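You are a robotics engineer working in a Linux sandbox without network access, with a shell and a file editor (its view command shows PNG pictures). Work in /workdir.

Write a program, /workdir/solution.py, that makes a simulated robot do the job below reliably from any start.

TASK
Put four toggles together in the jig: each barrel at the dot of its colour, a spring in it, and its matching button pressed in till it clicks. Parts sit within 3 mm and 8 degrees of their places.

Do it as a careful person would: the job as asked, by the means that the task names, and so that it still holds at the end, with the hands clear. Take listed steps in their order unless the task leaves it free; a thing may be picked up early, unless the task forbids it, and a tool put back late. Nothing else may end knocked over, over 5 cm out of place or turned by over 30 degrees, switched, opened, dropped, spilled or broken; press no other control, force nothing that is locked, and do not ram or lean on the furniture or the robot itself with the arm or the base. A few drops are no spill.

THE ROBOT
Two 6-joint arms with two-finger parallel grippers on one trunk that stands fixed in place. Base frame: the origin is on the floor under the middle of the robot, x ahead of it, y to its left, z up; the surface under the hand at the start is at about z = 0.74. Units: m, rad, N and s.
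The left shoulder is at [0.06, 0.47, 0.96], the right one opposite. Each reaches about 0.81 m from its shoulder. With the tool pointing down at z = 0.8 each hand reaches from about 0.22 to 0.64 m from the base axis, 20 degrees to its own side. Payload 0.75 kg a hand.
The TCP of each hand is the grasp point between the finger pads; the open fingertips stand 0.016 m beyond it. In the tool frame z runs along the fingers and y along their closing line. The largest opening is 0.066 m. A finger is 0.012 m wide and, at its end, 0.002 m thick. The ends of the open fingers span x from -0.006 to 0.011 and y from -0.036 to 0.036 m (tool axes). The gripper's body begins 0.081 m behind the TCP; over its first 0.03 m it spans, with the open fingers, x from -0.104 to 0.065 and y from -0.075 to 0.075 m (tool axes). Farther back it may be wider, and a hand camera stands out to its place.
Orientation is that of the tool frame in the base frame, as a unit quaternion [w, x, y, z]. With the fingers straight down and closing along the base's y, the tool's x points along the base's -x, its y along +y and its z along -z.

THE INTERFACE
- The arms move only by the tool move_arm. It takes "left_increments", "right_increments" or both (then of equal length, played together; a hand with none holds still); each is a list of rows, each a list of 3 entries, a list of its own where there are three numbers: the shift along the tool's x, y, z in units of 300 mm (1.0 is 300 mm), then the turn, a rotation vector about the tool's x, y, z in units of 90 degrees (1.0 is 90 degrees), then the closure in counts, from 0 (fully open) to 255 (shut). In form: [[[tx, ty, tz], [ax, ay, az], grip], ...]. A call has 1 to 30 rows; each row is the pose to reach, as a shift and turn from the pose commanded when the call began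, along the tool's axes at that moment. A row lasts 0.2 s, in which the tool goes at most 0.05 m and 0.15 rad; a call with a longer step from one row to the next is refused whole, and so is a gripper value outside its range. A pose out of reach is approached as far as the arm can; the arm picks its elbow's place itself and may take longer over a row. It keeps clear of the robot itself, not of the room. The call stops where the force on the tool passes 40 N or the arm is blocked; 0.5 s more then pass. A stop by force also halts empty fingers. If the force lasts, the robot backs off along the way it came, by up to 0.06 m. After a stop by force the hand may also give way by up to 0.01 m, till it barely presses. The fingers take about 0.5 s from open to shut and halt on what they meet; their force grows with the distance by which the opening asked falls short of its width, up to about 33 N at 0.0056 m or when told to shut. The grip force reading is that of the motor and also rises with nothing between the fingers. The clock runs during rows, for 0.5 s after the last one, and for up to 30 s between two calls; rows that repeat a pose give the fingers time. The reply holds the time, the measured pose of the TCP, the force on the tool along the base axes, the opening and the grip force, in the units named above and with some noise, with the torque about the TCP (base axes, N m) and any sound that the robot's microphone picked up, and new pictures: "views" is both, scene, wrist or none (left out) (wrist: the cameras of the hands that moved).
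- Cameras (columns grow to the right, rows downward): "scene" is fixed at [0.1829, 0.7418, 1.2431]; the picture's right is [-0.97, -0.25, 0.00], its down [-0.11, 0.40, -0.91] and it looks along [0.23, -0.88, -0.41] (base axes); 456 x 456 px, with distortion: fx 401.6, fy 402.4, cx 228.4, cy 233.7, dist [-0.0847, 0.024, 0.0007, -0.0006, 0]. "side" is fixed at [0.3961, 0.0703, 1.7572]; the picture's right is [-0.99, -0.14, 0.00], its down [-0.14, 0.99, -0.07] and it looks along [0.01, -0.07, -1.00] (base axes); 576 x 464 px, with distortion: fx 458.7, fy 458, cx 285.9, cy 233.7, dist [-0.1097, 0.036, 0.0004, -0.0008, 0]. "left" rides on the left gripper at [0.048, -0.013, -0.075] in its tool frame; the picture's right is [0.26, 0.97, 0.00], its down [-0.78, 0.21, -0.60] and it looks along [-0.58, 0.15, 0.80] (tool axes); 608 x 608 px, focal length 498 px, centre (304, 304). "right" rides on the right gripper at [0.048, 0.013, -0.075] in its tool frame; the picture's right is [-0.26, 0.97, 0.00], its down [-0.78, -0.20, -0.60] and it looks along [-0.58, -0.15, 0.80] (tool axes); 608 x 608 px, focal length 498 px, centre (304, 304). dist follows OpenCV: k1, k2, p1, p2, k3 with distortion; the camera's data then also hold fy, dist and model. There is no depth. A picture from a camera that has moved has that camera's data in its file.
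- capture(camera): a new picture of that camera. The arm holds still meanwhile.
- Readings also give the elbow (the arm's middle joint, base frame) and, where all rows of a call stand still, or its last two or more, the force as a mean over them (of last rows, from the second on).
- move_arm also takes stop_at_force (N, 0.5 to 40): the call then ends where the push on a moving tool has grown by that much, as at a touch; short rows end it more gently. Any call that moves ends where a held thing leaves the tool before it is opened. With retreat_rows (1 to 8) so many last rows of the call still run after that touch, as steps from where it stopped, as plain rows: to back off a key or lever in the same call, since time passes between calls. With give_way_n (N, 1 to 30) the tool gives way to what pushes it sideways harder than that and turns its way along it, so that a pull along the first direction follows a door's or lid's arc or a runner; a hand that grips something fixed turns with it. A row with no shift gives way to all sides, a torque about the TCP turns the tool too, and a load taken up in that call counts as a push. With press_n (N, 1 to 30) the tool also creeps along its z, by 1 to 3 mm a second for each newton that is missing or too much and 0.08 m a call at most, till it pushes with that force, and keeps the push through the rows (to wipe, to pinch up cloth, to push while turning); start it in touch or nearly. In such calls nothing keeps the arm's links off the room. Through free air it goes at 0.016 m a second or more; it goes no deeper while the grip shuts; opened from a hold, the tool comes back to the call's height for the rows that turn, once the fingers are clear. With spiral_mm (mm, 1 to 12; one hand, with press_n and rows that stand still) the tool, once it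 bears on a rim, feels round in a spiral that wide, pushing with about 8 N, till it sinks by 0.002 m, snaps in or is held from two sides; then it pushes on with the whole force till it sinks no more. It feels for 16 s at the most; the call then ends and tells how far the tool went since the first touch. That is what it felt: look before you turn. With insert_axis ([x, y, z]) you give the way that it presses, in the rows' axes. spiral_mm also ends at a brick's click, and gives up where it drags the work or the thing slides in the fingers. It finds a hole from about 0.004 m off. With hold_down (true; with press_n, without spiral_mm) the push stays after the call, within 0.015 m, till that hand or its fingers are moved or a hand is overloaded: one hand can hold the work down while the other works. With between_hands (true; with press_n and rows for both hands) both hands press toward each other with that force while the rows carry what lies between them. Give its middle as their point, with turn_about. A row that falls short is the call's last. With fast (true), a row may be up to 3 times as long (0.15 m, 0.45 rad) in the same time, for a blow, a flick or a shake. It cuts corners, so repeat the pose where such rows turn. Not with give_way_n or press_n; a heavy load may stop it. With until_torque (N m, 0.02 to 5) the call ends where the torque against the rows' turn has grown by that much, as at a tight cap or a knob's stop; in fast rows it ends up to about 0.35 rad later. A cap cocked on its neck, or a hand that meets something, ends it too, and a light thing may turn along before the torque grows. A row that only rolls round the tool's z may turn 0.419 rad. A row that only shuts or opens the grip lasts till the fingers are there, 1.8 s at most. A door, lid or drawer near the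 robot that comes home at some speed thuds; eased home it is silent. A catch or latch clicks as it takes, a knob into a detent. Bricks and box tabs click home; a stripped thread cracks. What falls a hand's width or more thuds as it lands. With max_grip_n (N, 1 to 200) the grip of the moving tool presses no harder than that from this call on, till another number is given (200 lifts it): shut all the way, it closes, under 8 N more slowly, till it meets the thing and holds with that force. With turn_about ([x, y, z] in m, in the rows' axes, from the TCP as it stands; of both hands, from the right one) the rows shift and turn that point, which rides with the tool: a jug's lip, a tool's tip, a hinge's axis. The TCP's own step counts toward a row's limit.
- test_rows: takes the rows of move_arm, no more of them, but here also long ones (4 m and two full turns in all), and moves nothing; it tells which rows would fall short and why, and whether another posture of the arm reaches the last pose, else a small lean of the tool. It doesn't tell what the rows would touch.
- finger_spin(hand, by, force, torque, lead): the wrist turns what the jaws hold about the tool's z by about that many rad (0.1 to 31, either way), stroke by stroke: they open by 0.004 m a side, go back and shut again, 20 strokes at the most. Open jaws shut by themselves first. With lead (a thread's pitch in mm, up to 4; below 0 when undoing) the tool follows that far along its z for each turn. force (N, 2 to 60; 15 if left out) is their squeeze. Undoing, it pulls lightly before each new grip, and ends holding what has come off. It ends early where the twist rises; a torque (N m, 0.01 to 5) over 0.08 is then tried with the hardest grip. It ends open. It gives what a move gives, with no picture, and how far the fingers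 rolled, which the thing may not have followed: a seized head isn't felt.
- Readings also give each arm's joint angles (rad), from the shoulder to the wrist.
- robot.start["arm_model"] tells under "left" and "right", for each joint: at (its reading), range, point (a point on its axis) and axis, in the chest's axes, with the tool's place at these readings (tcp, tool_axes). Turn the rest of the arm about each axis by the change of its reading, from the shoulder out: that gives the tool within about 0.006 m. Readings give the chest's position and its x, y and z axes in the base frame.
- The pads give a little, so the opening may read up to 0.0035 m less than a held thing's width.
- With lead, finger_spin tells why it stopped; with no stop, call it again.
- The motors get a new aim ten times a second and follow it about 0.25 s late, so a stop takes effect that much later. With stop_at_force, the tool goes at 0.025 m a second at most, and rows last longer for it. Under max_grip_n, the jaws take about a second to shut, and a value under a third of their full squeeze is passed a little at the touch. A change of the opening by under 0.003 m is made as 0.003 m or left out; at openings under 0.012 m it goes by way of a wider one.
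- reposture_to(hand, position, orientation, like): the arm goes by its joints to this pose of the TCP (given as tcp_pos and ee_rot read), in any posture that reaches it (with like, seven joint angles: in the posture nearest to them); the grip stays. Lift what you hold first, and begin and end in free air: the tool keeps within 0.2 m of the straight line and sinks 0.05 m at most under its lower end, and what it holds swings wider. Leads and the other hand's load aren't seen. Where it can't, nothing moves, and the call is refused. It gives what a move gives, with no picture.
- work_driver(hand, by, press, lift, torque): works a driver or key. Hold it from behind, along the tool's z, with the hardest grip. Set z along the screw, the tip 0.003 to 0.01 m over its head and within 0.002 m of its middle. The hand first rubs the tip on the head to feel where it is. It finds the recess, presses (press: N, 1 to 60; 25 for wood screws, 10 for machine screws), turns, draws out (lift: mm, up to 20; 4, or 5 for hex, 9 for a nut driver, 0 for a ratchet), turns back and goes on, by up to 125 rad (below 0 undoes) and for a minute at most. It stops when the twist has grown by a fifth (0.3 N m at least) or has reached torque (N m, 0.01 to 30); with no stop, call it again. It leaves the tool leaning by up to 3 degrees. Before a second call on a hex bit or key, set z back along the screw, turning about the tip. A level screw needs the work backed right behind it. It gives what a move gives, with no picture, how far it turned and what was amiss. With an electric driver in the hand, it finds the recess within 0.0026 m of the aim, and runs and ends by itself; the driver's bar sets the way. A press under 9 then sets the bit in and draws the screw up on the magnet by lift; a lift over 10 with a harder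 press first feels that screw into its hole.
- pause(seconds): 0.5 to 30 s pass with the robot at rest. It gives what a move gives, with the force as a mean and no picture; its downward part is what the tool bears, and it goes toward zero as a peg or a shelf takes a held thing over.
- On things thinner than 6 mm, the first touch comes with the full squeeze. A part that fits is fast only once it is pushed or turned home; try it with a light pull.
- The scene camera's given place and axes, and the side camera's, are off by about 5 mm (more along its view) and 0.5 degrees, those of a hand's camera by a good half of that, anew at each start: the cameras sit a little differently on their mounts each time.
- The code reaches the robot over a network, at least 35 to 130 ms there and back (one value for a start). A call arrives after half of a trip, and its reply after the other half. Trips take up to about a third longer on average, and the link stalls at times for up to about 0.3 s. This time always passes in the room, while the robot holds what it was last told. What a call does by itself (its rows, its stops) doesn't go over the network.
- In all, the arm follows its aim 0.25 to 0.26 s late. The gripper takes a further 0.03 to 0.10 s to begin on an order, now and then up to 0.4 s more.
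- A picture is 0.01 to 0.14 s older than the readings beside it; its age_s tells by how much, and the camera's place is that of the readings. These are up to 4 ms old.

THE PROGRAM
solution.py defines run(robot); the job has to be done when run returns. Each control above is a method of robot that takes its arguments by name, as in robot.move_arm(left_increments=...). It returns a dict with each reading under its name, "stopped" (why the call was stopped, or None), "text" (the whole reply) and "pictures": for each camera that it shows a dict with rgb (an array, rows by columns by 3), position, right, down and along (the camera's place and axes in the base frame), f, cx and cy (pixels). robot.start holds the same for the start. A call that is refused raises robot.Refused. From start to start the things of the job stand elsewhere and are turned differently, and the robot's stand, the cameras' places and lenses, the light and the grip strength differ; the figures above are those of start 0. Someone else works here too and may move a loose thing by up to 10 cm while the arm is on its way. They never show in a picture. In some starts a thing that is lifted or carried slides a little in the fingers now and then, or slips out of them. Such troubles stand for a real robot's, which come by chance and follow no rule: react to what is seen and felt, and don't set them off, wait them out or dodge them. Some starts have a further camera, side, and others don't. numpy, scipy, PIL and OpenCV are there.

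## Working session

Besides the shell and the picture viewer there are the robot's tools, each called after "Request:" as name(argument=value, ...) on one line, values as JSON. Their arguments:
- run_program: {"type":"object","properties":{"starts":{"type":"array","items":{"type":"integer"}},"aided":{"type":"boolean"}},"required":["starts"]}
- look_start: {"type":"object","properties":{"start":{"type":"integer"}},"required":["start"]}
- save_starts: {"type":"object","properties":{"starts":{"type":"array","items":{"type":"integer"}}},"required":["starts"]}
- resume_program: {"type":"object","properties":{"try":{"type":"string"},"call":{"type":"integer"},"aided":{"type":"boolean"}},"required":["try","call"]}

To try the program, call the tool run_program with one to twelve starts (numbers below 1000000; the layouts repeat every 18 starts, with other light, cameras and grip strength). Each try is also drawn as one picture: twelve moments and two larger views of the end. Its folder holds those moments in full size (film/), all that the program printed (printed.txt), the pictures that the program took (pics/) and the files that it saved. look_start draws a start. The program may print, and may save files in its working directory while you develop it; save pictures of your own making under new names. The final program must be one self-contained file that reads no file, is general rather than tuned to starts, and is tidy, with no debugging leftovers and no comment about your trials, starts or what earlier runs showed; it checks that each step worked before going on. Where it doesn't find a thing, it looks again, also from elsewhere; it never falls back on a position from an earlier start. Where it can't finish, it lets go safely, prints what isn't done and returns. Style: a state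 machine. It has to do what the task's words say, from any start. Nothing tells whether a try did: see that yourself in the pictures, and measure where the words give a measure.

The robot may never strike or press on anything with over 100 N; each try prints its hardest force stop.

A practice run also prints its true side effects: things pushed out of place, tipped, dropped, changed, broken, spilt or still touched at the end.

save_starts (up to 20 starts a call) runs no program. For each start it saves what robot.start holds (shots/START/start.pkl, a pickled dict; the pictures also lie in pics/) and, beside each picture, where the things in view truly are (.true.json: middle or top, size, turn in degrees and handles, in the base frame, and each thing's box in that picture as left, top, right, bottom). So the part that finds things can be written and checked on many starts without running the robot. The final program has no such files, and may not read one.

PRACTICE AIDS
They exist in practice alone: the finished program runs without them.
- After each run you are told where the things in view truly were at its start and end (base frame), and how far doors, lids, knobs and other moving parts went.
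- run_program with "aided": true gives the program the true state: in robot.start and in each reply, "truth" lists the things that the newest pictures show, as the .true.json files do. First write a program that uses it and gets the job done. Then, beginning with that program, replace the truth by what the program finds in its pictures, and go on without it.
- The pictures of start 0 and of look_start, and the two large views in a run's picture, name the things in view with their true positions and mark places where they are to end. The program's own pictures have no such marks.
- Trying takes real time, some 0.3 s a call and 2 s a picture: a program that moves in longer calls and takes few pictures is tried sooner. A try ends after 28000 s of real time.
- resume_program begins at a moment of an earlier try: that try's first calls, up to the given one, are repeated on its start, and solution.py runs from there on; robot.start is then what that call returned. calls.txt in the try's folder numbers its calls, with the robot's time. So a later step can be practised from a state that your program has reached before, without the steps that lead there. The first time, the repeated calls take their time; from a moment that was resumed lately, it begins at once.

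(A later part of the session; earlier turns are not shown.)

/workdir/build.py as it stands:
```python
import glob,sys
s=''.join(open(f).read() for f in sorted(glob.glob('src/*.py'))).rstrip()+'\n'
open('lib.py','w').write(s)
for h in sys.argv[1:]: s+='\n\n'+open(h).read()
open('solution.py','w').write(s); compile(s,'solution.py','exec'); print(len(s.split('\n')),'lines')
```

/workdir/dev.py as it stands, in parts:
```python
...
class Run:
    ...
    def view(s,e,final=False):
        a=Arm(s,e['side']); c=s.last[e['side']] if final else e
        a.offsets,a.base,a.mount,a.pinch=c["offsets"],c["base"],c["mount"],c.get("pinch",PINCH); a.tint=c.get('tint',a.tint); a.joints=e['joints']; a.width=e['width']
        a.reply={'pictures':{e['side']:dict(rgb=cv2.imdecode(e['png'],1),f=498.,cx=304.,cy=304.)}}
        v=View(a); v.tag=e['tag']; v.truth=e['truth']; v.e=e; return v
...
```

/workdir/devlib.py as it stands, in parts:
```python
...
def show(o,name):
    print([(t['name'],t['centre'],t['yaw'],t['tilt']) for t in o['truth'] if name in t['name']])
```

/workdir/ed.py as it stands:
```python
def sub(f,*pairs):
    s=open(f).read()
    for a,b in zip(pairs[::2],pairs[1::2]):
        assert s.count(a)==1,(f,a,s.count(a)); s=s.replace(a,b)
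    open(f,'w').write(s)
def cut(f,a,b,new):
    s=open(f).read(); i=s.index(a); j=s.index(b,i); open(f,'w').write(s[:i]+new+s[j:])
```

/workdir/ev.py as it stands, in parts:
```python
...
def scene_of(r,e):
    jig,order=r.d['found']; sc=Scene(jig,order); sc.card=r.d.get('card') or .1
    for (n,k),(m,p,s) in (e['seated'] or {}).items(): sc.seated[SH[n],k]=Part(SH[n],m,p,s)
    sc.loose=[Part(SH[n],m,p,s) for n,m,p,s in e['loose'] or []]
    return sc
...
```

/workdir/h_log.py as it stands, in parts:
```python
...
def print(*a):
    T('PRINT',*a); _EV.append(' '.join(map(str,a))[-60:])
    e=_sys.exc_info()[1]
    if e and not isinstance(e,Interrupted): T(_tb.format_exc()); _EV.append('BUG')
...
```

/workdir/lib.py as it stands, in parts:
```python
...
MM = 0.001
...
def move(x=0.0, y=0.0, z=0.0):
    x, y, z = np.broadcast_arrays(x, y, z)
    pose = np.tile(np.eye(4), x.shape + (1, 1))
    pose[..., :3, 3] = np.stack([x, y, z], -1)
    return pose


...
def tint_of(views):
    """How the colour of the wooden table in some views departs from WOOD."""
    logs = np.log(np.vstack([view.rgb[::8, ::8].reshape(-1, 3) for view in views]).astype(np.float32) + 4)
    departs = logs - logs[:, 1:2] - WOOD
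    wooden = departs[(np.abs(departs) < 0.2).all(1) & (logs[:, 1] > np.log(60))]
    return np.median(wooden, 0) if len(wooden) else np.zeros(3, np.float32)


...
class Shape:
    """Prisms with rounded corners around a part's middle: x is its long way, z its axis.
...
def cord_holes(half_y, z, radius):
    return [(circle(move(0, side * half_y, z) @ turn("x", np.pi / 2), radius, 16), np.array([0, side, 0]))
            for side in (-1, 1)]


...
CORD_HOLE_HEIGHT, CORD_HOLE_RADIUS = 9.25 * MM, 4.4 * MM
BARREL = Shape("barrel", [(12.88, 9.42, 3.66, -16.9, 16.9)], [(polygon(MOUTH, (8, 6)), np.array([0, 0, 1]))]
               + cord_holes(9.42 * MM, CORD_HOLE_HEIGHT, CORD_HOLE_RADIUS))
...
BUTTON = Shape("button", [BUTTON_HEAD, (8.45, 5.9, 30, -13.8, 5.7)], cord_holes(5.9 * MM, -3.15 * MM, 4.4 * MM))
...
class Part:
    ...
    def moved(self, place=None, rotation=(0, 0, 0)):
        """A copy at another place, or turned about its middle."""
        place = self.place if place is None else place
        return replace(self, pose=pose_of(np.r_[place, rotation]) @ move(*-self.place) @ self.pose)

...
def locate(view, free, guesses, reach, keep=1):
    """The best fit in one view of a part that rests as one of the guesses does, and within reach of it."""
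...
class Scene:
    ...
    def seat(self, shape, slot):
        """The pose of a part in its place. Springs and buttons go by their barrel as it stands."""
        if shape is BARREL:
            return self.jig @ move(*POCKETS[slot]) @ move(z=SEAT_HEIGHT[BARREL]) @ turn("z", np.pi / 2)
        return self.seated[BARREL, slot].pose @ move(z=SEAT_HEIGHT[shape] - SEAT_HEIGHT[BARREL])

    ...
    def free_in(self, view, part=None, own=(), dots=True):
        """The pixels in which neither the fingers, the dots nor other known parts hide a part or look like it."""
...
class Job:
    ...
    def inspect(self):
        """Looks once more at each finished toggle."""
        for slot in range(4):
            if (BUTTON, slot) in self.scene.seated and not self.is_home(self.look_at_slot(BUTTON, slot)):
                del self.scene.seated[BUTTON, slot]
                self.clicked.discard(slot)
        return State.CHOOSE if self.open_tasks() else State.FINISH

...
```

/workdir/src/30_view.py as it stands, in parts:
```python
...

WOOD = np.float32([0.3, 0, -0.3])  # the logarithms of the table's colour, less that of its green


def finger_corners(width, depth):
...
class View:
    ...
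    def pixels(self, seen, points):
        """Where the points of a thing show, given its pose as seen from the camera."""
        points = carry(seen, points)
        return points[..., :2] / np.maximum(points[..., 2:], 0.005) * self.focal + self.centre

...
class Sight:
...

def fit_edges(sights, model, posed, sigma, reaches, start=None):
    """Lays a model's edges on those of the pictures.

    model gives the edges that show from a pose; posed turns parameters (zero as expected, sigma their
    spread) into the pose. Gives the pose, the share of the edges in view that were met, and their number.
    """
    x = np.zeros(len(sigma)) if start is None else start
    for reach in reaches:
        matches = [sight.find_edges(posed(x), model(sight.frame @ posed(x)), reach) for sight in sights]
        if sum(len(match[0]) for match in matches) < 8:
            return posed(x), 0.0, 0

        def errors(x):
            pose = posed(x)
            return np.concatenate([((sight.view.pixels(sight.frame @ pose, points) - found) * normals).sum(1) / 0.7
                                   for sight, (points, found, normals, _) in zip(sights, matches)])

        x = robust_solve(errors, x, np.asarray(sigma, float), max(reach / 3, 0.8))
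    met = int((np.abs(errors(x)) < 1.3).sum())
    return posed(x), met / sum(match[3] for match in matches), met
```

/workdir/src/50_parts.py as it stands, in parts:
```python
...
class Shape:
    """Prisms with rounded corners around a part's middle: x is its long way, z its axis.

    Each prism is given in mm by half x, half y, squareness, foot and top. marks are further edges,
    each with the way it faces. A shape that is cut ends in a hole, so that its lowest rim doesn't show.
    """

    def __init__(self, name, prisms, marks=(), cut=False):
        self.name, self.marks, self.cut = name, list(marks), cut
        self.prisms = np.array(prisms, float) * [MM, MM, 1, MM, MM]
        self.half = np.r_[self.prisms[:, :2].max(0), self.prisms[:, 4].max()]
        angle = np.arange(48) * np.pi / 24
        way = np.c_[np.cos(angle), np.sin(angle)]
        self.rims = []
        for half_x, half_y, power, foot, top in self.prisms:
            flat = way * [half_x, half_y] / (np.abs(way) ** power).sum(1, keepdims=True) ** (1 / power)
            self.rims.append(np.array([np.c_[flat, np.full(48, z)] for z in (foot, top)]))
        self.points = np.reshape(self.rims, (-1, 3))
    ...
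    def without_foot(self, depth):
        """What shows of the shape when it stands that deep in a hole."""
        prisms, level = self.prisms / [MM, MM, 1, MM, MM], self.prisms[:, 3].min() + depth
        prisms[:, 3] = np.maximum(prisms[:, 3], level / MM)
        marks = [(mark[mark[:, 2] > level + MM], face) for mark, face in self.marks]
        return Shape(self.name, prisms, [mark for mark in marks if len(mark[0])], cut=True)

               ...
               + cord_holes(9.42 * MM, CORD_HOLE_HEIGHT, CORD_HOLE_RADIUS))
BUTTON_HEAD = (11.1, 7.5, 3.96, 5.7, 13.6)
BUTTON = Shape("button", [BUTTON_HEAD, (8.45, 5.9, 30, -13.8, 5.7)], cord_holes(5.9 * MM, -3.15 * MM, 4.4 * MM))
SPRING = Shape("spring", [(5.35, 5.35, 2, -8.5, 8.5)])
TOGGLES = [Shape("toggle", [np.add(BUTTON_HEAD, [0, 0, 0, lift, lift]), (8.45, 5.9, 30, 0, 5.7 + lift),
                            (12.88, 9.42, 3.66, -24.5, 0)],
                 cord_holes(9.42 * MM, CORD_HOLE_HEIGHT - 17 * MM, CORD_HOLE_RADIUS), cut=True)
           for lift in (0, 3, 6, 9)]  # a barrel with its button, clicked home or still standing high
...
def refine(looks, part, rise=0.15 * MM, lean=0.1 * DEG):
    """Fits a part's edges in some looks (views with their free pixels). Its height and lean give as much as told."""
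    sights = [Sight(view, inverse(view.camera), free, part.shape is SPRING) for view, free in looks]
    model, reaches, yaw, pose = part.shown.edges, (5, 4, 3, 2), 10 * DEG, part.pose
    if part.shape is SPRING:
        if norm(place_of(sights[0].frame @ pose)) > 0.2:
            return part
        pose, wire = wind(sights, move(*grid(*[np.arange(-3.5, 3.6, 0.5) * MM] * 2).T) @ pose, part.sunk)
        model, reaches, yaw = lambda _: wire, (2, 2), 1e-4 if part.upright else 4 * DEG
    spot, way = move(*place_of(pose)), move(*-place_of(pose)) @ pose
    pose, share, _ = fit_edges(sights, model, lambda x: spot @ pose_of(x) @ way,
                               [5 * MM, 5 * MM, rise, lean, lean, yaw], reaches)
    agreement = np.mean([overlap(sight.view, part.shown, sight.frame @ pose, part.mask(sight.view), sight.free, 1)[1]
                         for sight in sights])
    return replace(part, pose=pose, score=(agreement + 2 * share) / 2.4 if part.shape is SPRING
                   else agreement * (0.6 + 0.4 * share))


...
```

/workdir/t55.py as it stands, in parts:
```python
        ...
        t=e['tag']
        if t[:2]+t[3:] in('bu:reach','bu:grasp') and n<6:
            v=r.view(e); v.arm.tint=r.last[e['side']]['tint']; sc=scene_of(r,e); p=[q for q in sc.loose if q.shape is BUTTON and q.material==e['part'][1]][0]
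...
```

View /workdir/pics/a.png

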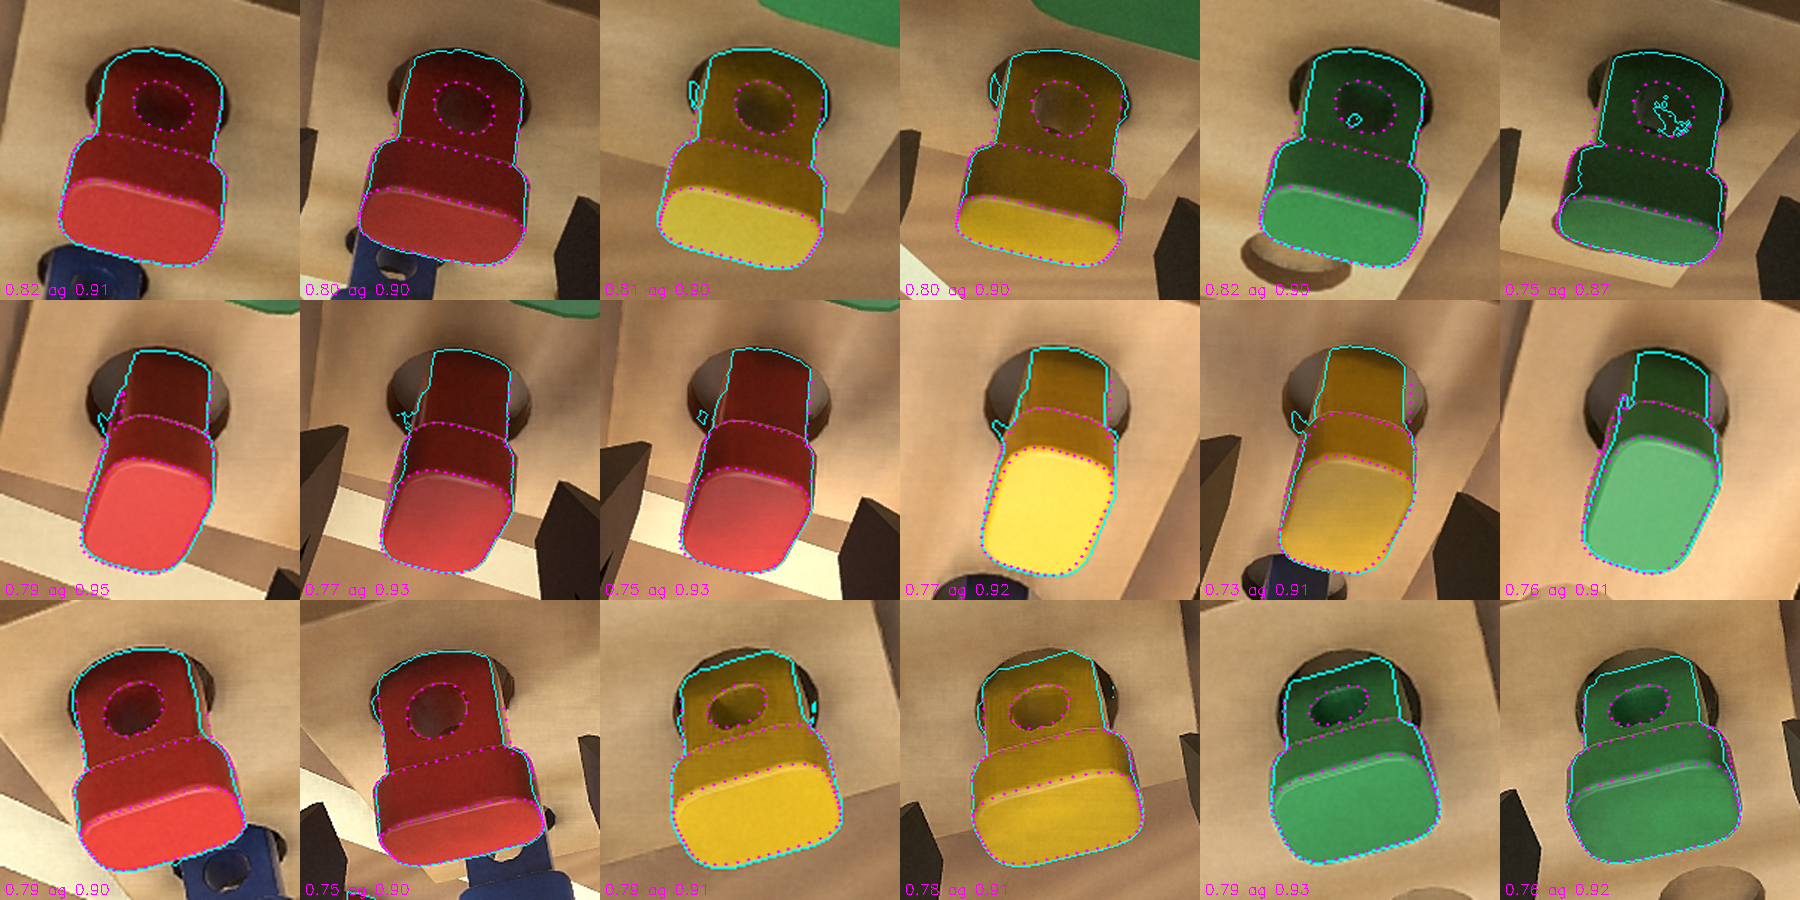

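```bash
cd /workdir && cat > t56.py <<'EOF'
from ev import *
import lib,inspect
src=inspect.getsource(lib.fit_edges).replace('< 1.3','< TOL[0]'); lib.TOL=[1.3]; exec(src,lib.__dict__)
def shapes(head,stem,hole):
    B=Shape("button",[head,stem],cord_holes(stem[1]*MM,hole[0]*MM,hole[1]*MM))
    T=[Shape("toggle",[np.add(head,[0,0,0,l,l]),(8.45,5.9,30,0,5.7+l),(12.88,9.42,3.66,-24.5,0)],cord_holes(9.42*MM,CORD_HOLE_HEIGHT-17*MM,CORD_HOLE_RADIUS),cut=True) for l in (0,3,6,9)]
    return B,T
OPT={'new':shapes((11.1,7.5,3.96,5.7,13.6),(8.45,5.9,30,-13.8,5.7),(-3.15,4.4)),'mid':shapes((11.3,7.7,3.85,5.75,13.75),(8.5,5.9,30,-13.8,5.75),(-3.05,4.4)),'old':shapes((11.45,7.8,3.76,5.8,13.95),(8.57,5.94,30,-13.85,5.8),(-2.95,4.35))}
R=collections.defaultdict(list)
for name in sys.argv[1:]:
    r=Run(name)
    for side in('left','right'):
        V=[r.view(e) for e in [e for e in r.log if e['side']==side and e['png'] is not None][:3]]; r.last[side]['tint']=tint_of(V)
    for e in r.log:
        if e['png'] is None: continue
        t=e['tag']; k=t[:2]+t[3:]
        if k not in('bu:reach','bu:grasp','bu:verify','ba:reach','ba:grasp'): continue
        v=r.view(e); v.arm.tint=r.last[e['side']]['tint']; sc=scene_of(r,e)
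        for tol in (1.3,1.8,2.3):
          lib.TOL[0]=tol
          if k[:2]=='ba':
            p=[q for q in sc.loose if q.shape is BARREL and q.material==e['part'][1]][0]; free=sc.free_in(v,p)
            R['barrel',tol].append(locate(v,free,[p],10*MM).score)
            R['barrel45',tol].append(locate(v,free,[p.moved(rotation=(0,0,.8))],10*MM).score)
            R['bu on ba',tol].append(locate(v,free,[Part(BUTTON,p.material,move(z=.002)@p.pose,4.5*MM)],10*MM).score)
            continue
          for o,(B,T) in OPT.items():
            if k!='bu:verify':
                p=[q for q in sc.loose if q.shape is BUTTON and q.material==e['part'][1]][0]; free=sc.free_in(v,p)
                R['button',o,tol].append(locate(v,free,[replace(p,shape=B)],10*MM).score)
                if o=='mid': R['ba on bu',tol].append(locate(v,free,[Part(BARREL,p.material,move(z=-.002)@p.pose)],10*MM).score)
            else:
                slot=int(t[2]); G=[Part(x,sc.order[slot],sc.seat(BUTTON,slot)) for x in T]; free=sc.free_in(v,G[-1],[q for (_,s),q in sc.seated.items() if s==slot])
                R['toggle',o,tol].append(locate(v,free,G[:1],4*MM).score); R['toggle+3',o,tol].append(locate(v,free,G[1:2],4*MM).score)
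    del r; gc.collect()
for k in sorted(R,key=str): print(k,len(R[k]),np.percentile(R[k],[0,5,50,95,100]).round(2))
EOF
timeout 560 python3 t56.py 015_start1 015_start3 015_start6 015_start9 015_start15 012_start0 012_start2
```

```text
('ba on bu', 1.3) 68 [0.34 0.37 0.42 0.47 0.54]
('ba on bu', 1.8) 68 [0.35 0.39 0.44 0.5  0.57]
('ba on bu', 2.3) 68 [0.36 0.4  0.46 0.52 0.58]
('barrel', 1.3) 68 [0.   0.85 0.91 0.96 0.97]
('barrel', 1.8) 68 [0.   0.91 0.95 0.98 0.98]
('barrel', 2.3) 68 [0.   0.93 0.96 0.98 0.99]
('barrel45', 1.3) 68 [0.   0.56 0.69 0.74 0.76]
('barrel45', 1.8) 68 [0.   0.59 0.73 0.77 0.82]
('barrel45', 2.3) 68 [0.   0.62 0.76 0.81 0.84]
('bu on ba', 1.3) 68 [0.   0.53 0.58 0.64 0.65]
('bu on ba', 1.8) 68 [0.   0.56 0.62 0.67 0.7 ]
('bu on ba', 2.3) 68 [0.   0.6  0.65 0.71 0.74]
('button', 'mid', 1.3) 68 [0.74 0.76 0.82 0.87 0.91]
('button', 'mid', 1.8) 68 [0.79 0.82 0.87 0.94 0.95]
('button', 'mid', 2.3) 68 [0.82 0.87 0.89 0.96 0.97]
('button', 'new', 1.3) 68 [0.72 0.73 0.78 0.85 0.88]
('button', 'new', 1.8) 68 [0.77 0.77 0.83 0.92 0.94]
('button', 'new', 2.3) 68 [0.8  0.82 0.87 0.95 0.97]
('button', 'old', 1.3) 68 [0.72 0.75 0.81 0.86 0.89]
('button', 'old', 1.8) 68 [0.77 0.8  0.87 0.92 0.95]
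('button', 'old', 2.3) 68 [0.81 0.84 0.9  0.95 0.96]
('toggle', 'mid', 1.3) 28 [0.82 0.83 0.86 0.88 0.88]
('toggle', 'mid', 1.8) 28 [0.86 0.88 0.89 0.91 0.92]
('toggle', 'mid', 2.3) 28 [0.9  0.91 0.93 0.94 0.95]
('toggle', 'new', 1.3) 28 [0.78 0.79 0.82 0.86 0.87]
('toggle', 'new', 1.8) 28 [0.84 0.86 0.87 0.91 0.91]
('toggle', 'new', 2.3) 28 [0.88 0.9  0.92 0.94 0.94]
('toggle', 'old', 1.3) 28 [0.81 0.83 0.85 0.87 0.88]
('toggle', 'old', 1.8) 28 [0.87 0.88 0.89 0.91 0.91]
('toggle', 'old', 2.3) 28 [0.91 0.91 0.92 0.93 0.94]
('toggle+3', 'mid', 1.3) 28 [0.69 0.69 0.73 0.77 0.79]
('toggle+3', 'mid', 1.8) 28 [0.72 0.72 0.79 0.84 0.84]
('toggle+3', 'mid', 2.3) 28 [0.75 0.76 0.83 0.87 0.88]
('toggle+3', 'new', 1.3) 28 [0.68 0.7  0.75 0.8  0.82]
('toggle+3', 'new', 1.8) 28 [0.72 0.74 0.8  0.84 0.85]
('toggle+3', 'new', 2.3) 28 [0.76 0.76 0.84 0.87 0.88]
('toggle+3', 'old', 1.3) 28 [0.67 0.7  0.72 0.75 0.75]
('toggle+3', 'old', 1.8) 28 [0.72 0.73 0.77 0.8  0.81]
('toggle+3', 'old', 2.3) 28 [0.74 0.76 0.81 0.85 0.86]
```

```bash
cd /workdir && cat hd.py t53.py
```

```text
from dev import *
SH={'barrel':BARREL,'button':BUTTON,'spring':SPRING}
H=pickle.load(open('held.pkl','rb'))
class A: pass
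def hview(h):
    a=A(); a.side='x'; a.joints=None; a.width=h['width']; a.mount=h['mount']; a.hand_at=lambda j:h['hand']; a.tint=np.zeros(3,'f4')
    a.reply={'pictures':{'x':dict(rgb=cv2.imdecode(h['png'],1),f=498.,cx=304.,cy=304.)}}
    return View(a),Part(SH[h['shape']],h['mat'],np.eye(4))
def crop(v,held,pts,sz=300,half=110):
    seen=inverse(v.arm.mount)@held; c=v.pixels(seen,np.zeros(3)).round()
    im=cv2.resize(cv2.getRectSubPix(v.rgb,(2*half,2*half),tuple(map(float,c-.5))),(sz,sz),interpolation=2)
    return dots(im,v.pixels(seen,pts)-c+half,(255,0,255),sz/half/2)
from hd import *
rng=np.random.default_rng(0); ims=[];names=[];E=[]
for off in(0,1):
    for h in [h for h in H if h['shape']=='button' and h['tilt']<20]:
        v,p=hview(h); prior=h['first']
        if off: an=rng.uniform(0,7); prior=move(6*MM*np.cos(an),0,6*MM*np.sin(an))@turn('y',rng.uniform(-12,12)*DEG)@prior
        P=in_fingers(v,p,prior)
        if P is None: P=prior
        e=place_of(P)-h['true']; E.append(norm(e)*1e3)
        if norm(e)>2.6e-3:
            ims.append(crop(v,P,BUTTON.edges(inverse(v.arm.mount)@P)[:,:3],260,105)); names.append('%d %s %s %s'%(off,h['name'][2:3]+h['name'][9:],h['tag'][:5],(e*1e3).round(0)))
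print(len(ims),np.percentile(E,[50,90,95,99,100]))
if ims: sheet(ims[:14],260,7,names)
```

```bash
cd /workdir && timeout 250 python3 t53.py && python3 - <<'EOF'
from ed import *
sub('src/50_parts.py','BUTTON_HEAD = (11.1, 7.5, 3.96, 5.7, 13.6)','BUTTON_HEAD = (11.3, 7.7, 3.85, 5.7, 13.75)','(8.45, 5.9, 30, -13.8, 5.7)], cord_holes(5.9 * MM, -3.15 * MM','(8.5, 5.9, 30, -13.8, 5.7)], cord_holes(5.9 * MM, -3.05 * MM','(8.45, 5.9, 30, 0, 5.7 + lift)','(8.5, 5.9, 30, 0, 5.7 + lift)')
sub('src/30_view.py','< 1.3).sum())','< 1.5).sum())')
EOF
python3 build.py h_log.py && timeout 250 python3 t53.py
```

```text
3 [ 0.8197  1.4824  1.7712  3.188  19.9688]
1816 lines
9 [ 1.4564  2.1523  2.4772  3.6123 14.3947]
```

```bash
cd /workdir && python3 - <<'EOF'
from ed import *
sub('src/50_parts.py','BUTTON_HEAD = (11.3, 7.7, 3.85, 5.7, 13.75)','BUTTON_HEAD = (11.1, 7.5, 3.96, 5.7, 13.6)','(8.5, 5.9, 30, -13.8, 5.7)], cord_holes(5.9 * MM, -3.05 * MM, 4.4 * MM))','(8.45, 5.9, 30, -13.8, 5.7)], cord_holes(5.9 * MM, -3.15 * MM, 4.4 * MM),\n               soft=True)','(8.5, 5.9, 30, 0, 5.7 + lift)','(8.45, 5.9, 30, 0, 5.7 + lift)',
'CORD_HOLE_RADIUS), cut=True)','CORD_HOLE_RADIUS), cut=True, soft=True)',
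'''so that its lowest rim doesn't show.
    """

    def __init__(self, name, prisms, marks=(), cut=False):
        self.name, self.marks, self.cut = name, list(marks), cut''','''so that its lowest rim doesn't show.
    A soft one has bevelled edges, which show less sharply.
    """

    def __init__(self, name, prisms, marks=(), cut=False, soft=False):
        self.name, self.marks, self.cut, self.soft = name, list(marks), cut, soft''',
'if len(mark[0])], cut=True)','if len(mark[0])], cut=True, soft=self.soft)',
'[5 * MM, 5 * MM, rise, lean, lean, yaw], reaches)','[5 * MM, 5 * MM, rise, lean, lean, yaw], reaches, slack=1.35 if part.shape.soft else 0.9)')
sub('src/30_view.py','met = int((np.abs(errors(x)) < 1.5).sum())','met = int((np.abs(errors(x)) * EDGE_NOISE < slack).sum())',
'reaches, start=None):','reaches, start=None, slack=0.9):',
'''the share of the edges in view that were met, and their number.''','''the share of the edges in view that were met to within slack
    pixels, and their number.''',
'''            return np.concatenate([((sight.view.pixels(sight.frame @ pose, points) - found) * normals).sum(1) / 0.7
                                   for sight, (points, found, normals, _) in zip(sights, matches)])''',
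'''            return np.concatenate([((sight.view.pixels(sight.frame @ pose, points) - found) * normals).sum(1)
                                   for sight, (points, found, normals, _) in zip(sights, matches)]) / EDGE_NOISE''',
'''less that of its green
''','''less that of its green
EDGE_NOISE = 0.7  # pixels
''')
EOF
python3 build.py h_log.py
```

```text
1820 lines
```

Request:
run_program(starts=[7,10,11,12,13,14], aided=true)

```text
start 7: the program ran to its end; ended at 685 s after 379 calls; force stops 0; side effects: none; picture: runs/016_start7/film.png
truly, at the start (base frame, m): red toggle barrel middle [0.384, -0.049, 0.757], turned 94.0 degrees; toggle spring middle [0.4, -0.112, 0.753], turned -96.0 degrees; yellow toggle barrel middle [0.416, 0.031, 0.757], turned -56.0 degrees; toggle spring middle [0.397, -0.148, 0.753], turned -96.0 degrees; green toggle barrel middle [0.462, 0.01, 0.757], turned -100.0 degrees; toggle spring middle [0.393, -0.184, 0.753], turned -96.0 degrees; blue toggle barrel middle [0.319, -0.093, 0.757], turned 58.0 degrees; toggle spring middle [0.389, -0.219, 0.753], turned -96.0 degrees; red toggle button middle [0.369, -0.337, 0.759], turned -89.0 degrees; yellow toggle button middle [0.415, -0.288, 0.759], turned -89.0 degrees; green toggle button middle [0.368, -0.289, 0.759], turned -89.0 degrees; blue toggle button middle [0.417, -0.336, 0.759], turned -89.0 degrees; button holder middle [0.392, -0.313, 0.745], turned -89.0 degrees; strap buckle middle [0.36, -0.432, 0.746], turned -82.0 degrees; oval cord lock middle [0.5, -0.432, 0.746], turned -160.0 degrees; half-round ring middle [0.43, -0.488, 0.745], turned -105.0 degrees
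truly, at the end (base frame, m): red toggle barrel middle [0.537, -0.083, 0.765], turned 90.0 degrees; toggle spring middle [0.538, -0.238, 0.759], turned -47.0 degrees; yellow toggle barrel middle [0.537, -0.135, 0.765], turned -90.0 degrees; toggle spring middle [0.538, -0.187, 0.759], turned -72.0 degrees; green toggle barrel middle [0.538, -0.187, 0.765], turned -90.0 degrees; toggle spring middle [0.538, -0.134, 0.759], turned -106.0 degrees; blue toggle barrel middle [0.539, -0.237, 0.765], turned 90.0 degrees; red toggle button middle [0.537, -0.083, 0.782], turned 91.0 degrees; yellow toggle button middle [0.537, -0.135, 0.782], turned -90.0 degrees; green toggle button middle [0.538, -0.187, 0.782], turned -90.0 degrees; blue toggle button middle [0.539, -0.237, 0.782], turned -90.0 degrees; strap buckle middle [0.36, -0.432, 0.746], turned -82.0 degrees; half-round ring middle [0.43, -0.488, 0.745], turned -105.0 degrees; oval cord lock middle [0.5, -0.432, 0.746], turned -160.0 degrees; sample case middle [0.43, -0.66, 0.75], turned -90.0 degrees; button holder middle [0.392, -0.313, 0.745], turned -89.0 degrees
real 407 cpu 38 MB 321 All four toggles are put together.

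start 10: the program ran to its end; ended at 808 s after 416 calls; force stops 0; side effects: none; picture: runs/016_start10/film.png
truly, at the start (base frame, m): red toggle barrel middle [0.528, 0.116, 0.757], turned -17.0 degrees; toggle spring middle [0.421, 0.014, 0.753], turned -80.0 degrees; yellow toggle barrel middle [0.436, 0.124, 0.757], turned 132.0 degrees; toggle spring middle [0.427, -0.022, 0.753], turned -80.0 degrees; green toggle barrel middle [0.363, 0.046, 0.757], turned -112.0 degrees; toggle spring middle [0.433, -0.057, 0.753], turned -80.0 degrees; blue toggle barrel middle [0.351, 0.113, 0.757], turned -131.0 degrees; toggle spring middle [0.439, -0.093, 0.753], turned -80.0 degrees; red toggle button middle [0.377, -0.244, 0.759], turned -80.0 degrees; yellow toggle button middle [0.416, -0.188, 0.759], turned -80.0 degrees; green toggle button middle [0.369, -0.196, 0.759], turned -80.0 degrees; blue toggle button middle [0.424, -0.236, 0.759], turned -80.0 degrees; button holder middle [0.396, -0.216, 0.745], turned -80.0 degrees; strap buckle middle [0.36, -0.332, 0.746], turned -82.0 degrees; spring holder middle [0.43, -0.039, 0.744], turned -80.0 degrees; oval cord lock middle [0.5, -0.332, 0.746], turned -160.0 degrees
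truly, at the end (base frame, m): red toggle barrel middle [0.538, 0.018, 0.765], turned 90.0 degrees; yellow toggle barrel middle [0.537, -0.035, 0.765], turned 91.0 degrees; toggle spring middle [0.538, -0.034, 0.759], turned -43.0 degrees; green toggle barrel middle [0.538, -0.086, 0.765], turned -91.0 degrees; blue toggle barrel middle [0.538, -0.137, 0.765], turned -90.0 degrees; red toggle button middle [0.538, 0.018, 0.782], turned 89.0 degrees; yellow toggle button middle [0.537, -0.035, 0.782], turned -89.0 degrees; green toggle button middle [0.538, -0.086, 0.782], turned -91.0 degrees; blue toggle button middle [0.538, -0.137, 0.782], turned -90.0 degrees; sample case middle [0.43, -0.56, 0.75], turned -90.0 degrees; half-round ring middle [0.43, -0.388, 0.745], turned -105.0 degrees; strap buckle middle [0.36, -0.332, 0.746], turned -82.0 degrees; white cord reel middle [0.468, 0.32, 0.761], turned -90.0 degrees; folded green shorts middle [0.547, 0.563, 0.763], turned -89.0 degrees; folded green shorts middle [0.533, 0.553, 0.747], turned -91.0 degrees; oval cord lock middle [0.5, -0.332, 0.746], turned -160.0 degrees
real 464 cpu 43 MB 304 bu0:set_down | All four toggles are put together.

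start 11: the program ran to its end; ended at 943 s after 470 calls; force stops 0; side effects: none; picture: runs/016_start11/film.png
truly, at the start (base frame, m): red toggle barrel middle [0.388, 0.123, 0.757], turned -175.0 degrees; toggle spring middle [0.325, -0.003, 0.753], turned -72.0 degrees; yellow toggle barrel middle [0.265, 0.141, 0.757], turned 109.0 degrees; toggle spring middle [0.336, -0.037, 0.753], turned -72.0 degrees; green toggle barrel middle [0.474, 0.125, 0.757], turned -48.0 degrees; toggle spring middle [0.347, -0.072, 0.753], turned -72.0 degrees; blue toggle barrel middle [0.299, 0.076, 0.757], turned -83.0 degrees; toggle spring middle [0.358, -0.106, 0.753], turned -72.0 degrees; red toggle button middle [0.337, -0.233, 0.759], turned -94.0 degrees; yellow toggle button middle [0.388, -0.189, 0.759], turned -94.0 degrees; green toggle button middle [0.34, -0.185, 0.759], turned -94.0 degrees; blue toggle button middle [0.384, -0.237, 0.759], turned -94.0 degrees; white cord reel middle [0.418, 0.32, 0.761], turned -90.0 degrees; orange cord reel middle [0.479, 0.32, 0.761], turned -90.0 degrees; spring holder middle [0.341, -0.055, 0.744], turned -72.0 degrees; button holder middle [0.362, -0.211, 0.745], turned -94.0 degrees
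truly, at the end (base frame, m): red toggle barrel middle [0.488, 0.018, 0.765], turned -90.0 degrees; toggle spring middle [0.488, -0.086, 0.759], turned -45.0 degrees; yellow toggle barrel middle [0.487, -0.034, 0.765], turned 90.0 degrees; toggle spring middle [0.488, -0.139, 0.759], turned -16.0 degrees; green toggle barrel middle [0.488, -0.086, 0.765], turned 90.0 degrees; toggle spring middle [0.487, 0.018, 0.759], turned -83.0 degrees; blue toggle barrel middle [0.488, -0.139, 0.765], turned -90.0 degrees; red toggle button middle [0.488, 0.018, 0.782], turned 90.0 degrees; yellow toggle button middle [0.487, -0.034, 0.782], turned -90.0 degrees; green toggle button middle [0.488, -0.086, 0.782], turned -90.0 degrees; blue toggle button middle [0.488, -0.139, 0.782], turned -91.0 degrees; sample case middle [0.38, -0.56, 0.75], turned -90.0 degrees; half-round ring middle [0.38, -0.388, 0.745], turned -105.0 degrees; folded green shorts middle [0.497, 0.563, 0.763], turned -89.0 degrees; strap buckle middle [0.31, -0.332, 0.746], turned -82.0 degrees; folded green shorts middle [0.483, 0.553, 0.747], turned -91.0 degrees
real 548 cpu 46 MB 311 ba2:set_down | All four toggles are put together.

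start 12: the program ran to its end; ended at 712 s after 397 calls; force stops 0; side effects: none; picture: runs/016_start12/film.png
truly, at the start (base frame, m): red toggle barrel middle [0.415, 0.071, 0.757], turned 75.0 degrees; toggle spring middle [0.289, -0.035, 0.753], turned -85.0 degrees; yellow toggle barrel middle [0.314, 0.048, 0.757], turned -84.0 degrees; toggle spring middle [0.293, -0.071, 0.753], turned -85.0 degrees; green toggle barrel middle [0.402, -0.002, 0.757], turned -98.0 degrees; toggle spring middle [0.296, -0.107, 0.753], turned -85.0 degrees; blue toggle barrel middle [0.26, 0.086, 0.757], turned 48.0 degrees; toggle spring middle [0.3, -0.143, 0.753], turned -85.0 degrees; red toggle button middle [0.345, -0.287, 0.759], turned -82.0 degrees; yellow toggle button middle [0.386, -0.233, 0.759], turned -82.0 degrees; green toggle button middle [0.338, -0.239, 0.759], turned -82.0 degrees; blue toggle button middle [0.392, -0.28, 0.759], turned -82.0 degrees; spring holder middle [0.294, -0.089, 0.744], turned -85.0 degrees; button holder middle [0.365, -0.26, 0.745], turned -82.0 degrees; white cord reel middle [0.418, 0.27, 0.761], turned -90.0 degrees; orange cord reel middle [0.479, 0.27, 0.761], turned -90.0 degrees
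truly, at the end (base frame, m): red toggle barrel middle [0.488, -0.032, 0.765], turned 90.0 degrees; toggle spring middle [0.487, -0.137, 0.759], turned -51.0 degrees; yellow toggle barrel middle [0.488, -0.084, 0.765], turned -90.0 degrees; toggle spring middle [0.489, -0.188, 0.759], turned -33.0 degrees; green toggle barrel middle [0.488, -0.137, 0.765], turned -90.0 degrees; toggle spring middle [0.488, -0.083, 0.759], turned -45.0 degrees; blue toggle barrel middle [0.488, -0.188, 0.765], turned -90.0 degrees; toggle spring middle [0.488, -0.032, 0.759], turned -106.0 degrees; red toggle button middle [0.488, -0.032, 0.782], turned -89.0 degrees; yellow toggle button middle [0.488, -0.084, 0.782], turned -90.0 degrees; green toggle button middle [0.488, -0.137, 0.782], turned -90.0 degrees; blue toggle button middle [0.488, -0.188, 0.782], turned -90.0 degrees; half-round ring middle [0.38, -0.438, 0.745], turned -105.0 degrees; sample case middle [0.38, -0.61, 0.75], turned -90.0 degrees; strap buckle middle [0.31, -0.382, 0.746], turned -82.0 degrees; folded green shorts middle [0.497, 0.513, 0.763], turned -89.0 degrees
real 412 cpu 39 MB 307 All four toggles are put together.

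start 13: the program ran to its end; ended at 815 s after 432 calls; force stops 0; side effects: none; picture: runs/016_start13/film.png
truly, at the start (base frame, m): red toggle barrel middle [0.481, 0.008, 0.757], turned -113.0 degrees; toggle spring middle [0.404, -0.099, 0.753], turned -93.0 degrees; yellow toggle barrel middle [0.36, -0.022, 0.757], turned 172.0 degrees; toggle spring middle [0.402, -0.135, 0.753], turned -93.0 degrees; green toggle barrel middle [0.543, 0.007, 0.757], turned -71.0 degrees; toggle spring middle [0.4, -0.171, 0.753], turned -93.0 degrees; blue toggle barrel middle [0.318, -0.119, 0.757], turned 140.0 degrees; toggle spring middle [0.398, -0.207, 0.753], turned -93.0 degrees; red toggle button middle [0.35, -0.351, 0.759], turned -77.0 degrees; yellow toggle button middle [0.386, -0.294, 0.759], turned -77.0 degrees; green toggle button middle [0.339, -0.305, 0.759], turned -77.0 degrees; blue toggle button middle [0.397, -0.341, 0.759], turned -77.0 degrees; spring holder middle [0.401, -0.153, 0.744], turned -93.0 degrees; white cord reel middle [0.468, 0.22, 0.761], turned -90.0 degrees; button holder middle [0.368, -0.323, 0.745], turned -77.0 degrees; strap buckle middle [0.36, -0.432, 0.746], turned -82.0 degrees
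truly, at the end (base frame, m): red toggle barrel middle [0.538, -0.083, 0.765], turned -90.0 degrees; yellow toggle barrel middle [0.538, -0.135, 0.765], turned 90.0 degrees; green toggle barrel middle [0.539, -0.185, 0.765], turned -90.0 degrees; blue toggle barrel middle [0.539, -0.237, 0.765], turned 90.0 degrees; red toggle button middle [0.538, -0.083, 0.782], turned -90.0 degrees; yellow toggle button middle [0.538, -0.135, 0.782], turned -90.0 degrees; green toggle button middle [0.539, -0.185, 0.782], turned -90.0 degrees; blue toggle button middle [0.539, -0.237, 0.782], turned -90.0 degrees; strap buckle middle [0.36, -0.432, 0.746], turned -82.0 degrees; half-round ring middle [0.43, -0.488, 0.745], turned -105.0 degrees; button holder middle [0.368, -0.323, 0.745], turned -77.0 degrees; oval cord lock middle [0.5, -0.432, 0.746], turned -160.0 degrees; sample case middle [0.43, -0.66, 0.75], turned -90.0 degrees; folded green shorts middle [0.546, 0.463, 0.763], turned -89.0 degrees; folded green shorts middle [0.533, 0.453, 0.747], turned -91.0 degrees; strap slider middle [0.57, -0.488, 0.745], turned -10.0 degrees
real 468 cpu 41 MB 301 All four toggles are put together.

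start 14: the program ran to its end; ended at 819 s after 408 calls; force stops 0; side effects: none; picture: runs/016_start14/film.png
truly, at the start (base frame, m): red toggle barrel middle [0.477, 0.202, 0.757], turned -103.0 degrees; toggle spring middle [0.279, 0.097, 0.753], turned -102.0 degrees; yellow toggle barrel middle [0.22, 0.209, 0.757], turned 90.0 degrees; toggle spring middle [0.272, 0.062, 0.753], turned -102.0 degrees; green toggle barrel middle [0.316, 0.175, 0.757], turned -82.0 degrees; blue toggle barrel middle [0.275, 0.215, 0.757], turned 8.0 degrees; red toggle button middle [0.289, -0.124, 0.759], turned -113.0 degrees; yellow toggle button middle [0.352, -0.099, 0.759], turned -113.0 degrees; green toggle button middle [0.308, -0.08, 0.759], turned -113.0 degrees; blue toggle button middle [0.334, -0.143, 0.759], turned -113.0 degrees; button holder middle [0.321, -0.111, 0.745], turned -113.0 degrees; oval cord lock middle [0.4, -0.232, 0.746], turned -160.0 degrees; strap buckle middle [0.26, -0.232, 0.746], turned -82.0 degrees; spring holder middle [0.268, 0.044, 0.744], turned -102.0 degrees; half-round ring middle [0.33, -0.288, 0.745], turned -105.0 degrees; orange cord reel middle [0.429, 0.42, 0.761], turned -90.0 degrees
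truly, at the end (base frame, m): red toggle barrel middle [0.438, 0.117, 0.765], turned -90.0 degrees; yellow toggle barrel middle [0.438, 0.066, 0.765], turned -90.0 degrees; toggle spring middle [0.438, -0.038, 0.759], turned -77.0 degrees; green toggle barrel middle [0.438, 0.013, 0.765], turned -90.0 degrees; blue toggle barrel middle [0.438, -0.037, 0.765], turned -90.0 degrees; red toggle button middle [0.438, 0.117, 0.782], turned -90.0 degrees; yellow toggle button middle [0.438, 0.066, 0.782], turned -90.0 degrees; green toggle button middle [0.438, 0.013, 0.782], turned -91.0 degrees; blue toggle button middle [0.438, -0.037, 0.782], turned -89.0 degrees; sample case middle [0.33, -0.46, 0.75], turned -90.0 degrees; white cord reel middle [0.368, 0.42, 0.761], turned -90.0 degrees; orange cord reel middle [0.429, 0.42, 0.761], turned -90.0 degrees; reel holder middle [0.46, 0.5, 0.762], turned 0.0 degrees; sample case lid middle [0.502, -0.46, 0.764], turned -90.0 degrees; red cord reel middle [0.491, 0.42, 0.761], turned -90.0 degrees; folded green shorts middle [0.447, 0.663, 0.763], turned -89.0 degrees
real 458 cpu 59 MB 323 ba0:survey | All four toggles are put together.
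```

```bash
cd /workdir && grep -n -B28 -A8 'set_down' runs/016_start10/trace.txt | cut -c1-170; echo ------; grep -n -B20 -A8 'set_down' runs/016_start11/trace.txt | cut -c1-170; for d in runs/016*; do echo $d $(grep -c NONE $d/trace.txt) $(grep steel_share $d/trace.txt | awk '{print $2}') '|' $(grep rim_share $d/trace.txt | awk '{print $2}'); done
```

```text
151-    locate green barrel [535.8 -83.3 764.8] y89 t0 k10 s0.90 | err[-0.6 -0.3 -0.2] dy-0 tt0
152-    steel_share 0.372 n34
153-== spring slot 3 right cost 0.1 yaw 45>89 tilt 15>15 w11 
154-sp3:reach call 254 real 292
155-    locate spring [430.5 -52.1 753.5] y45 t0 k2 s0.97 | err[0.3 0.5 0.5] dy0 tt0
156-sp3:grasp call 255 real 294
157-    settle [0.1 1.4 0.9]
158-    locate spring [430.3 -52.3 753.6] y45 t0 k2 s0.86 | err[-0.   0.4  0.6] dy0 tt0
159-sp3:carry call 262 real 300
160-    in_fingers d [-0.3  0.  -1.1  0.   0.   0. ] s1 w9.5 | err[ 0.2  1.  -0.1] dy0 tt0
161-    locate blue barrel [ 536.  -135.3  764.9] y90 t0 k10 s0.93 | err[-0.8 -0.3 -0.1] dy1 tt0
162-sp3:insert call 263 real 303
163-    settle [-0.3  0.3 -0.1]
164-    in_fingers d [ 0.5  0.  -0.4  0.   0.   0. ] s1 w9.5 | err[-0.2  0.3 -0.7] dy0 tt0
165-    lower F0 miss [-1.6 -1.  -2.7] force [-4.1 -2.  -0.2]
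166-    lower F0 miss [-0.6 -0.5 -1.4] force [-1.1 -0.8  1.8]
167-    lower F0 miss [-0.6 -0.3 -1.9] force [-0.3  0.1  1.1]
168-sp3:verify call 273 real 313
169-    locate blue barrel [ 536.2 -134.2  764.9] y91 t0 k10 s0.91 | err[-0.6  0.9 -0.1] dy0 tt0
170-    rim_share 1.00
171-    locate blue barrel [ 536.7 -134.5  764.9] y90 t0 k10 s0.92 | err[-0.1  0.5 -0.1] dy-0 tt0
172-    steel_share 0.291 n55
173-== red button slot 0 right cost 2.0 yaw 15>75 tilt 5>5 w23 VIA [ 320.  -100.   753.8] y-15 t0
174-bu0:reach call 279 real 322
175-    locate red button [ 376.3 -241.4  759. ] y-79 t0 k5 s0.84 | err[-0.   0.6 -0. ] dy1 tt0
176-bu0:grasp call 280 real 324
177-    settle [ 0.3 -0.6  0.7]
178-    locate red button [ 376.1 -241.1  759.3] y-80 t0 k5 s0.82 | err[-0.2  0.8  0.3] dy-0 tt0
179:bu0:set_down call 285 real 329
180-    in_fingers d [ 0.1  0.2 -1.3  0.7 -0.8  0.6] s1 w21.8 | err[-0.6  0.1  2.6] dy-0 tt1
181-    settle [-0.5  0.7  0.9]
182-    lower F3 miss [-0.   1.3  2. ] force [-0.1 -1.9 11.5]
183-== red button slot 0 left cost 0.8 yaw -105>1 tilt 35>35 w23 
184-bu0:reach call 295 real 340
185-    locate red button [320.5 -97.7 753.9] y167 t0 k0 s0.91 | err[-0.1 -0.4 -0.1] dy1 tt0
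186-bu0:grasp call 297 real 343
187-    settle [-0.4  0.3 -0.1]
------
56-    in_fingers d [ 0.1  0.  -0.2  0.   0.1 -0.4] s1 w17.8 | err[ 2.3 -4.2  0.5] dy1 tt0
57-    lower F0 miss [-0.5  0.3  1. ] force [-0.7 -1.   3.5]
58-    lower F0 miss [-0.5  0.5  3.8] force [-3.5 -4.   8. ]
59-    lower F0 miss [-0.3  0.5  6.7] force [-6.5 -8.2 11.5]
60-    in_fingers d [-0.1 -0.   0.1  0.1 -0.1  0.1] s1 w17.8 | err[ 2.2 -4.2 -0.1] dy1 tt0
61-    settle [ 0.3 -0.4 -0.9]
62-    in_fingers d [-0.   0.   0.  -0.1 -0.   0.1] s1 w17.8 | err[ 1.5 -4.1  0.2] dy0 tt0
63-    lower F0 miss [ 0.2 -0.3 -0.4] force [-0.9 -1.2  1.5]
64-    lower F0 miss [ 0.1 -0.5  0.1] force [-1.6 -0.9  1.9]
65-    lower F0 miss [ 0.1 -0.3 -0. ] force [-0.5 -1.1  2. ]
66-    lower F2 miss [ 0.5  0.1 -0.1] force [-4.2 -4.7  3.2]
67-ba1:verify call 142 real 180
68-    locate yellow barrel [490.  -37.9 765. ] y89 t0 k10 s0.93 | err[ 2.  -3.9  0. ] dy-0 tt0
69-    rim_share 1.00
70-== green barrel slot 2 left cost 1.4 yaw 41>-90 tilt 15>15 w26 VIA [380.   -0.  756.9] y180 t0
71-ba2:reach call 148 real 188
72-    locate green barrel [478.  121.3 757. ] y-48 t0 k0 s0.94 | err[ 4.  -3.7 -0. ] dy0 tt0
73-ba2:grasp call 149 real 191
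74-    settle [ 0.2 -0.7  0.5]
75-    locate green barrel [477.8 121.6 757.5] y-48 t0 k0 s0.88 | err[ 3.8 -3.4  0.5] dy0 tt0
76:ba2:set_down call 154 real 196
77-    in_fingers d [ 0.   0.1 -0.5  0.  -0.1  0.2] s1 w24.8 | err[ 2.4 -3.3  0. ] dy-0 tt1
78-    settle [0.4 0.8 2.2]
79-    lower F3 miss [-1.1  2.8 -0.1] force [-2.9  4.7  7. ]
80-== green barrel slot 2 right cost 0.1 yaw 90>-0 tilt 15>15 w26 
81-ba2:reach call 166 real 210
82-    locate green barrel [378.7   2.6 756.9] y0 t0 k0 s0.91 | err[ 2.7 -3.4 -0.1] dy0 tt0
83-ba2:grasp call 167 real 213
84-    settle [-0.1 -0.5 -0.1]
runs/016_start10 0 0.311 0.388 0.372 0.291 | 1.00 1.00 1.00 1.00 1.00 1.00 1.00 1.00
runs/016_start11 0 0.454 0.516 0.498 0.487 | 1.00 1.00 1.00 1.00 1.00 1.00 1.00 1.00
runs/016_start12 0 0.402 0.532 0.283 0.426 | 1.00 1.00 1.00 1.00 1.00 1.00 1.00 1.00
runs/016_start13 0 0.643 0.319 0.468 0.286 | 1.00 1.00 1.00 1.00 1.00 1.00 1.00 1.00
runs/016_start14 0 0.326 0.306 0.701 0.255 | 1.00 1.00 1.00 1.00 1.00 1.00 1.00 1.00
runs/016_start7 0 0.570 0.179 0.341 0.304 | 1.00 1.00 1.00 1.00 1.00 1.00 1.00 1.00
```

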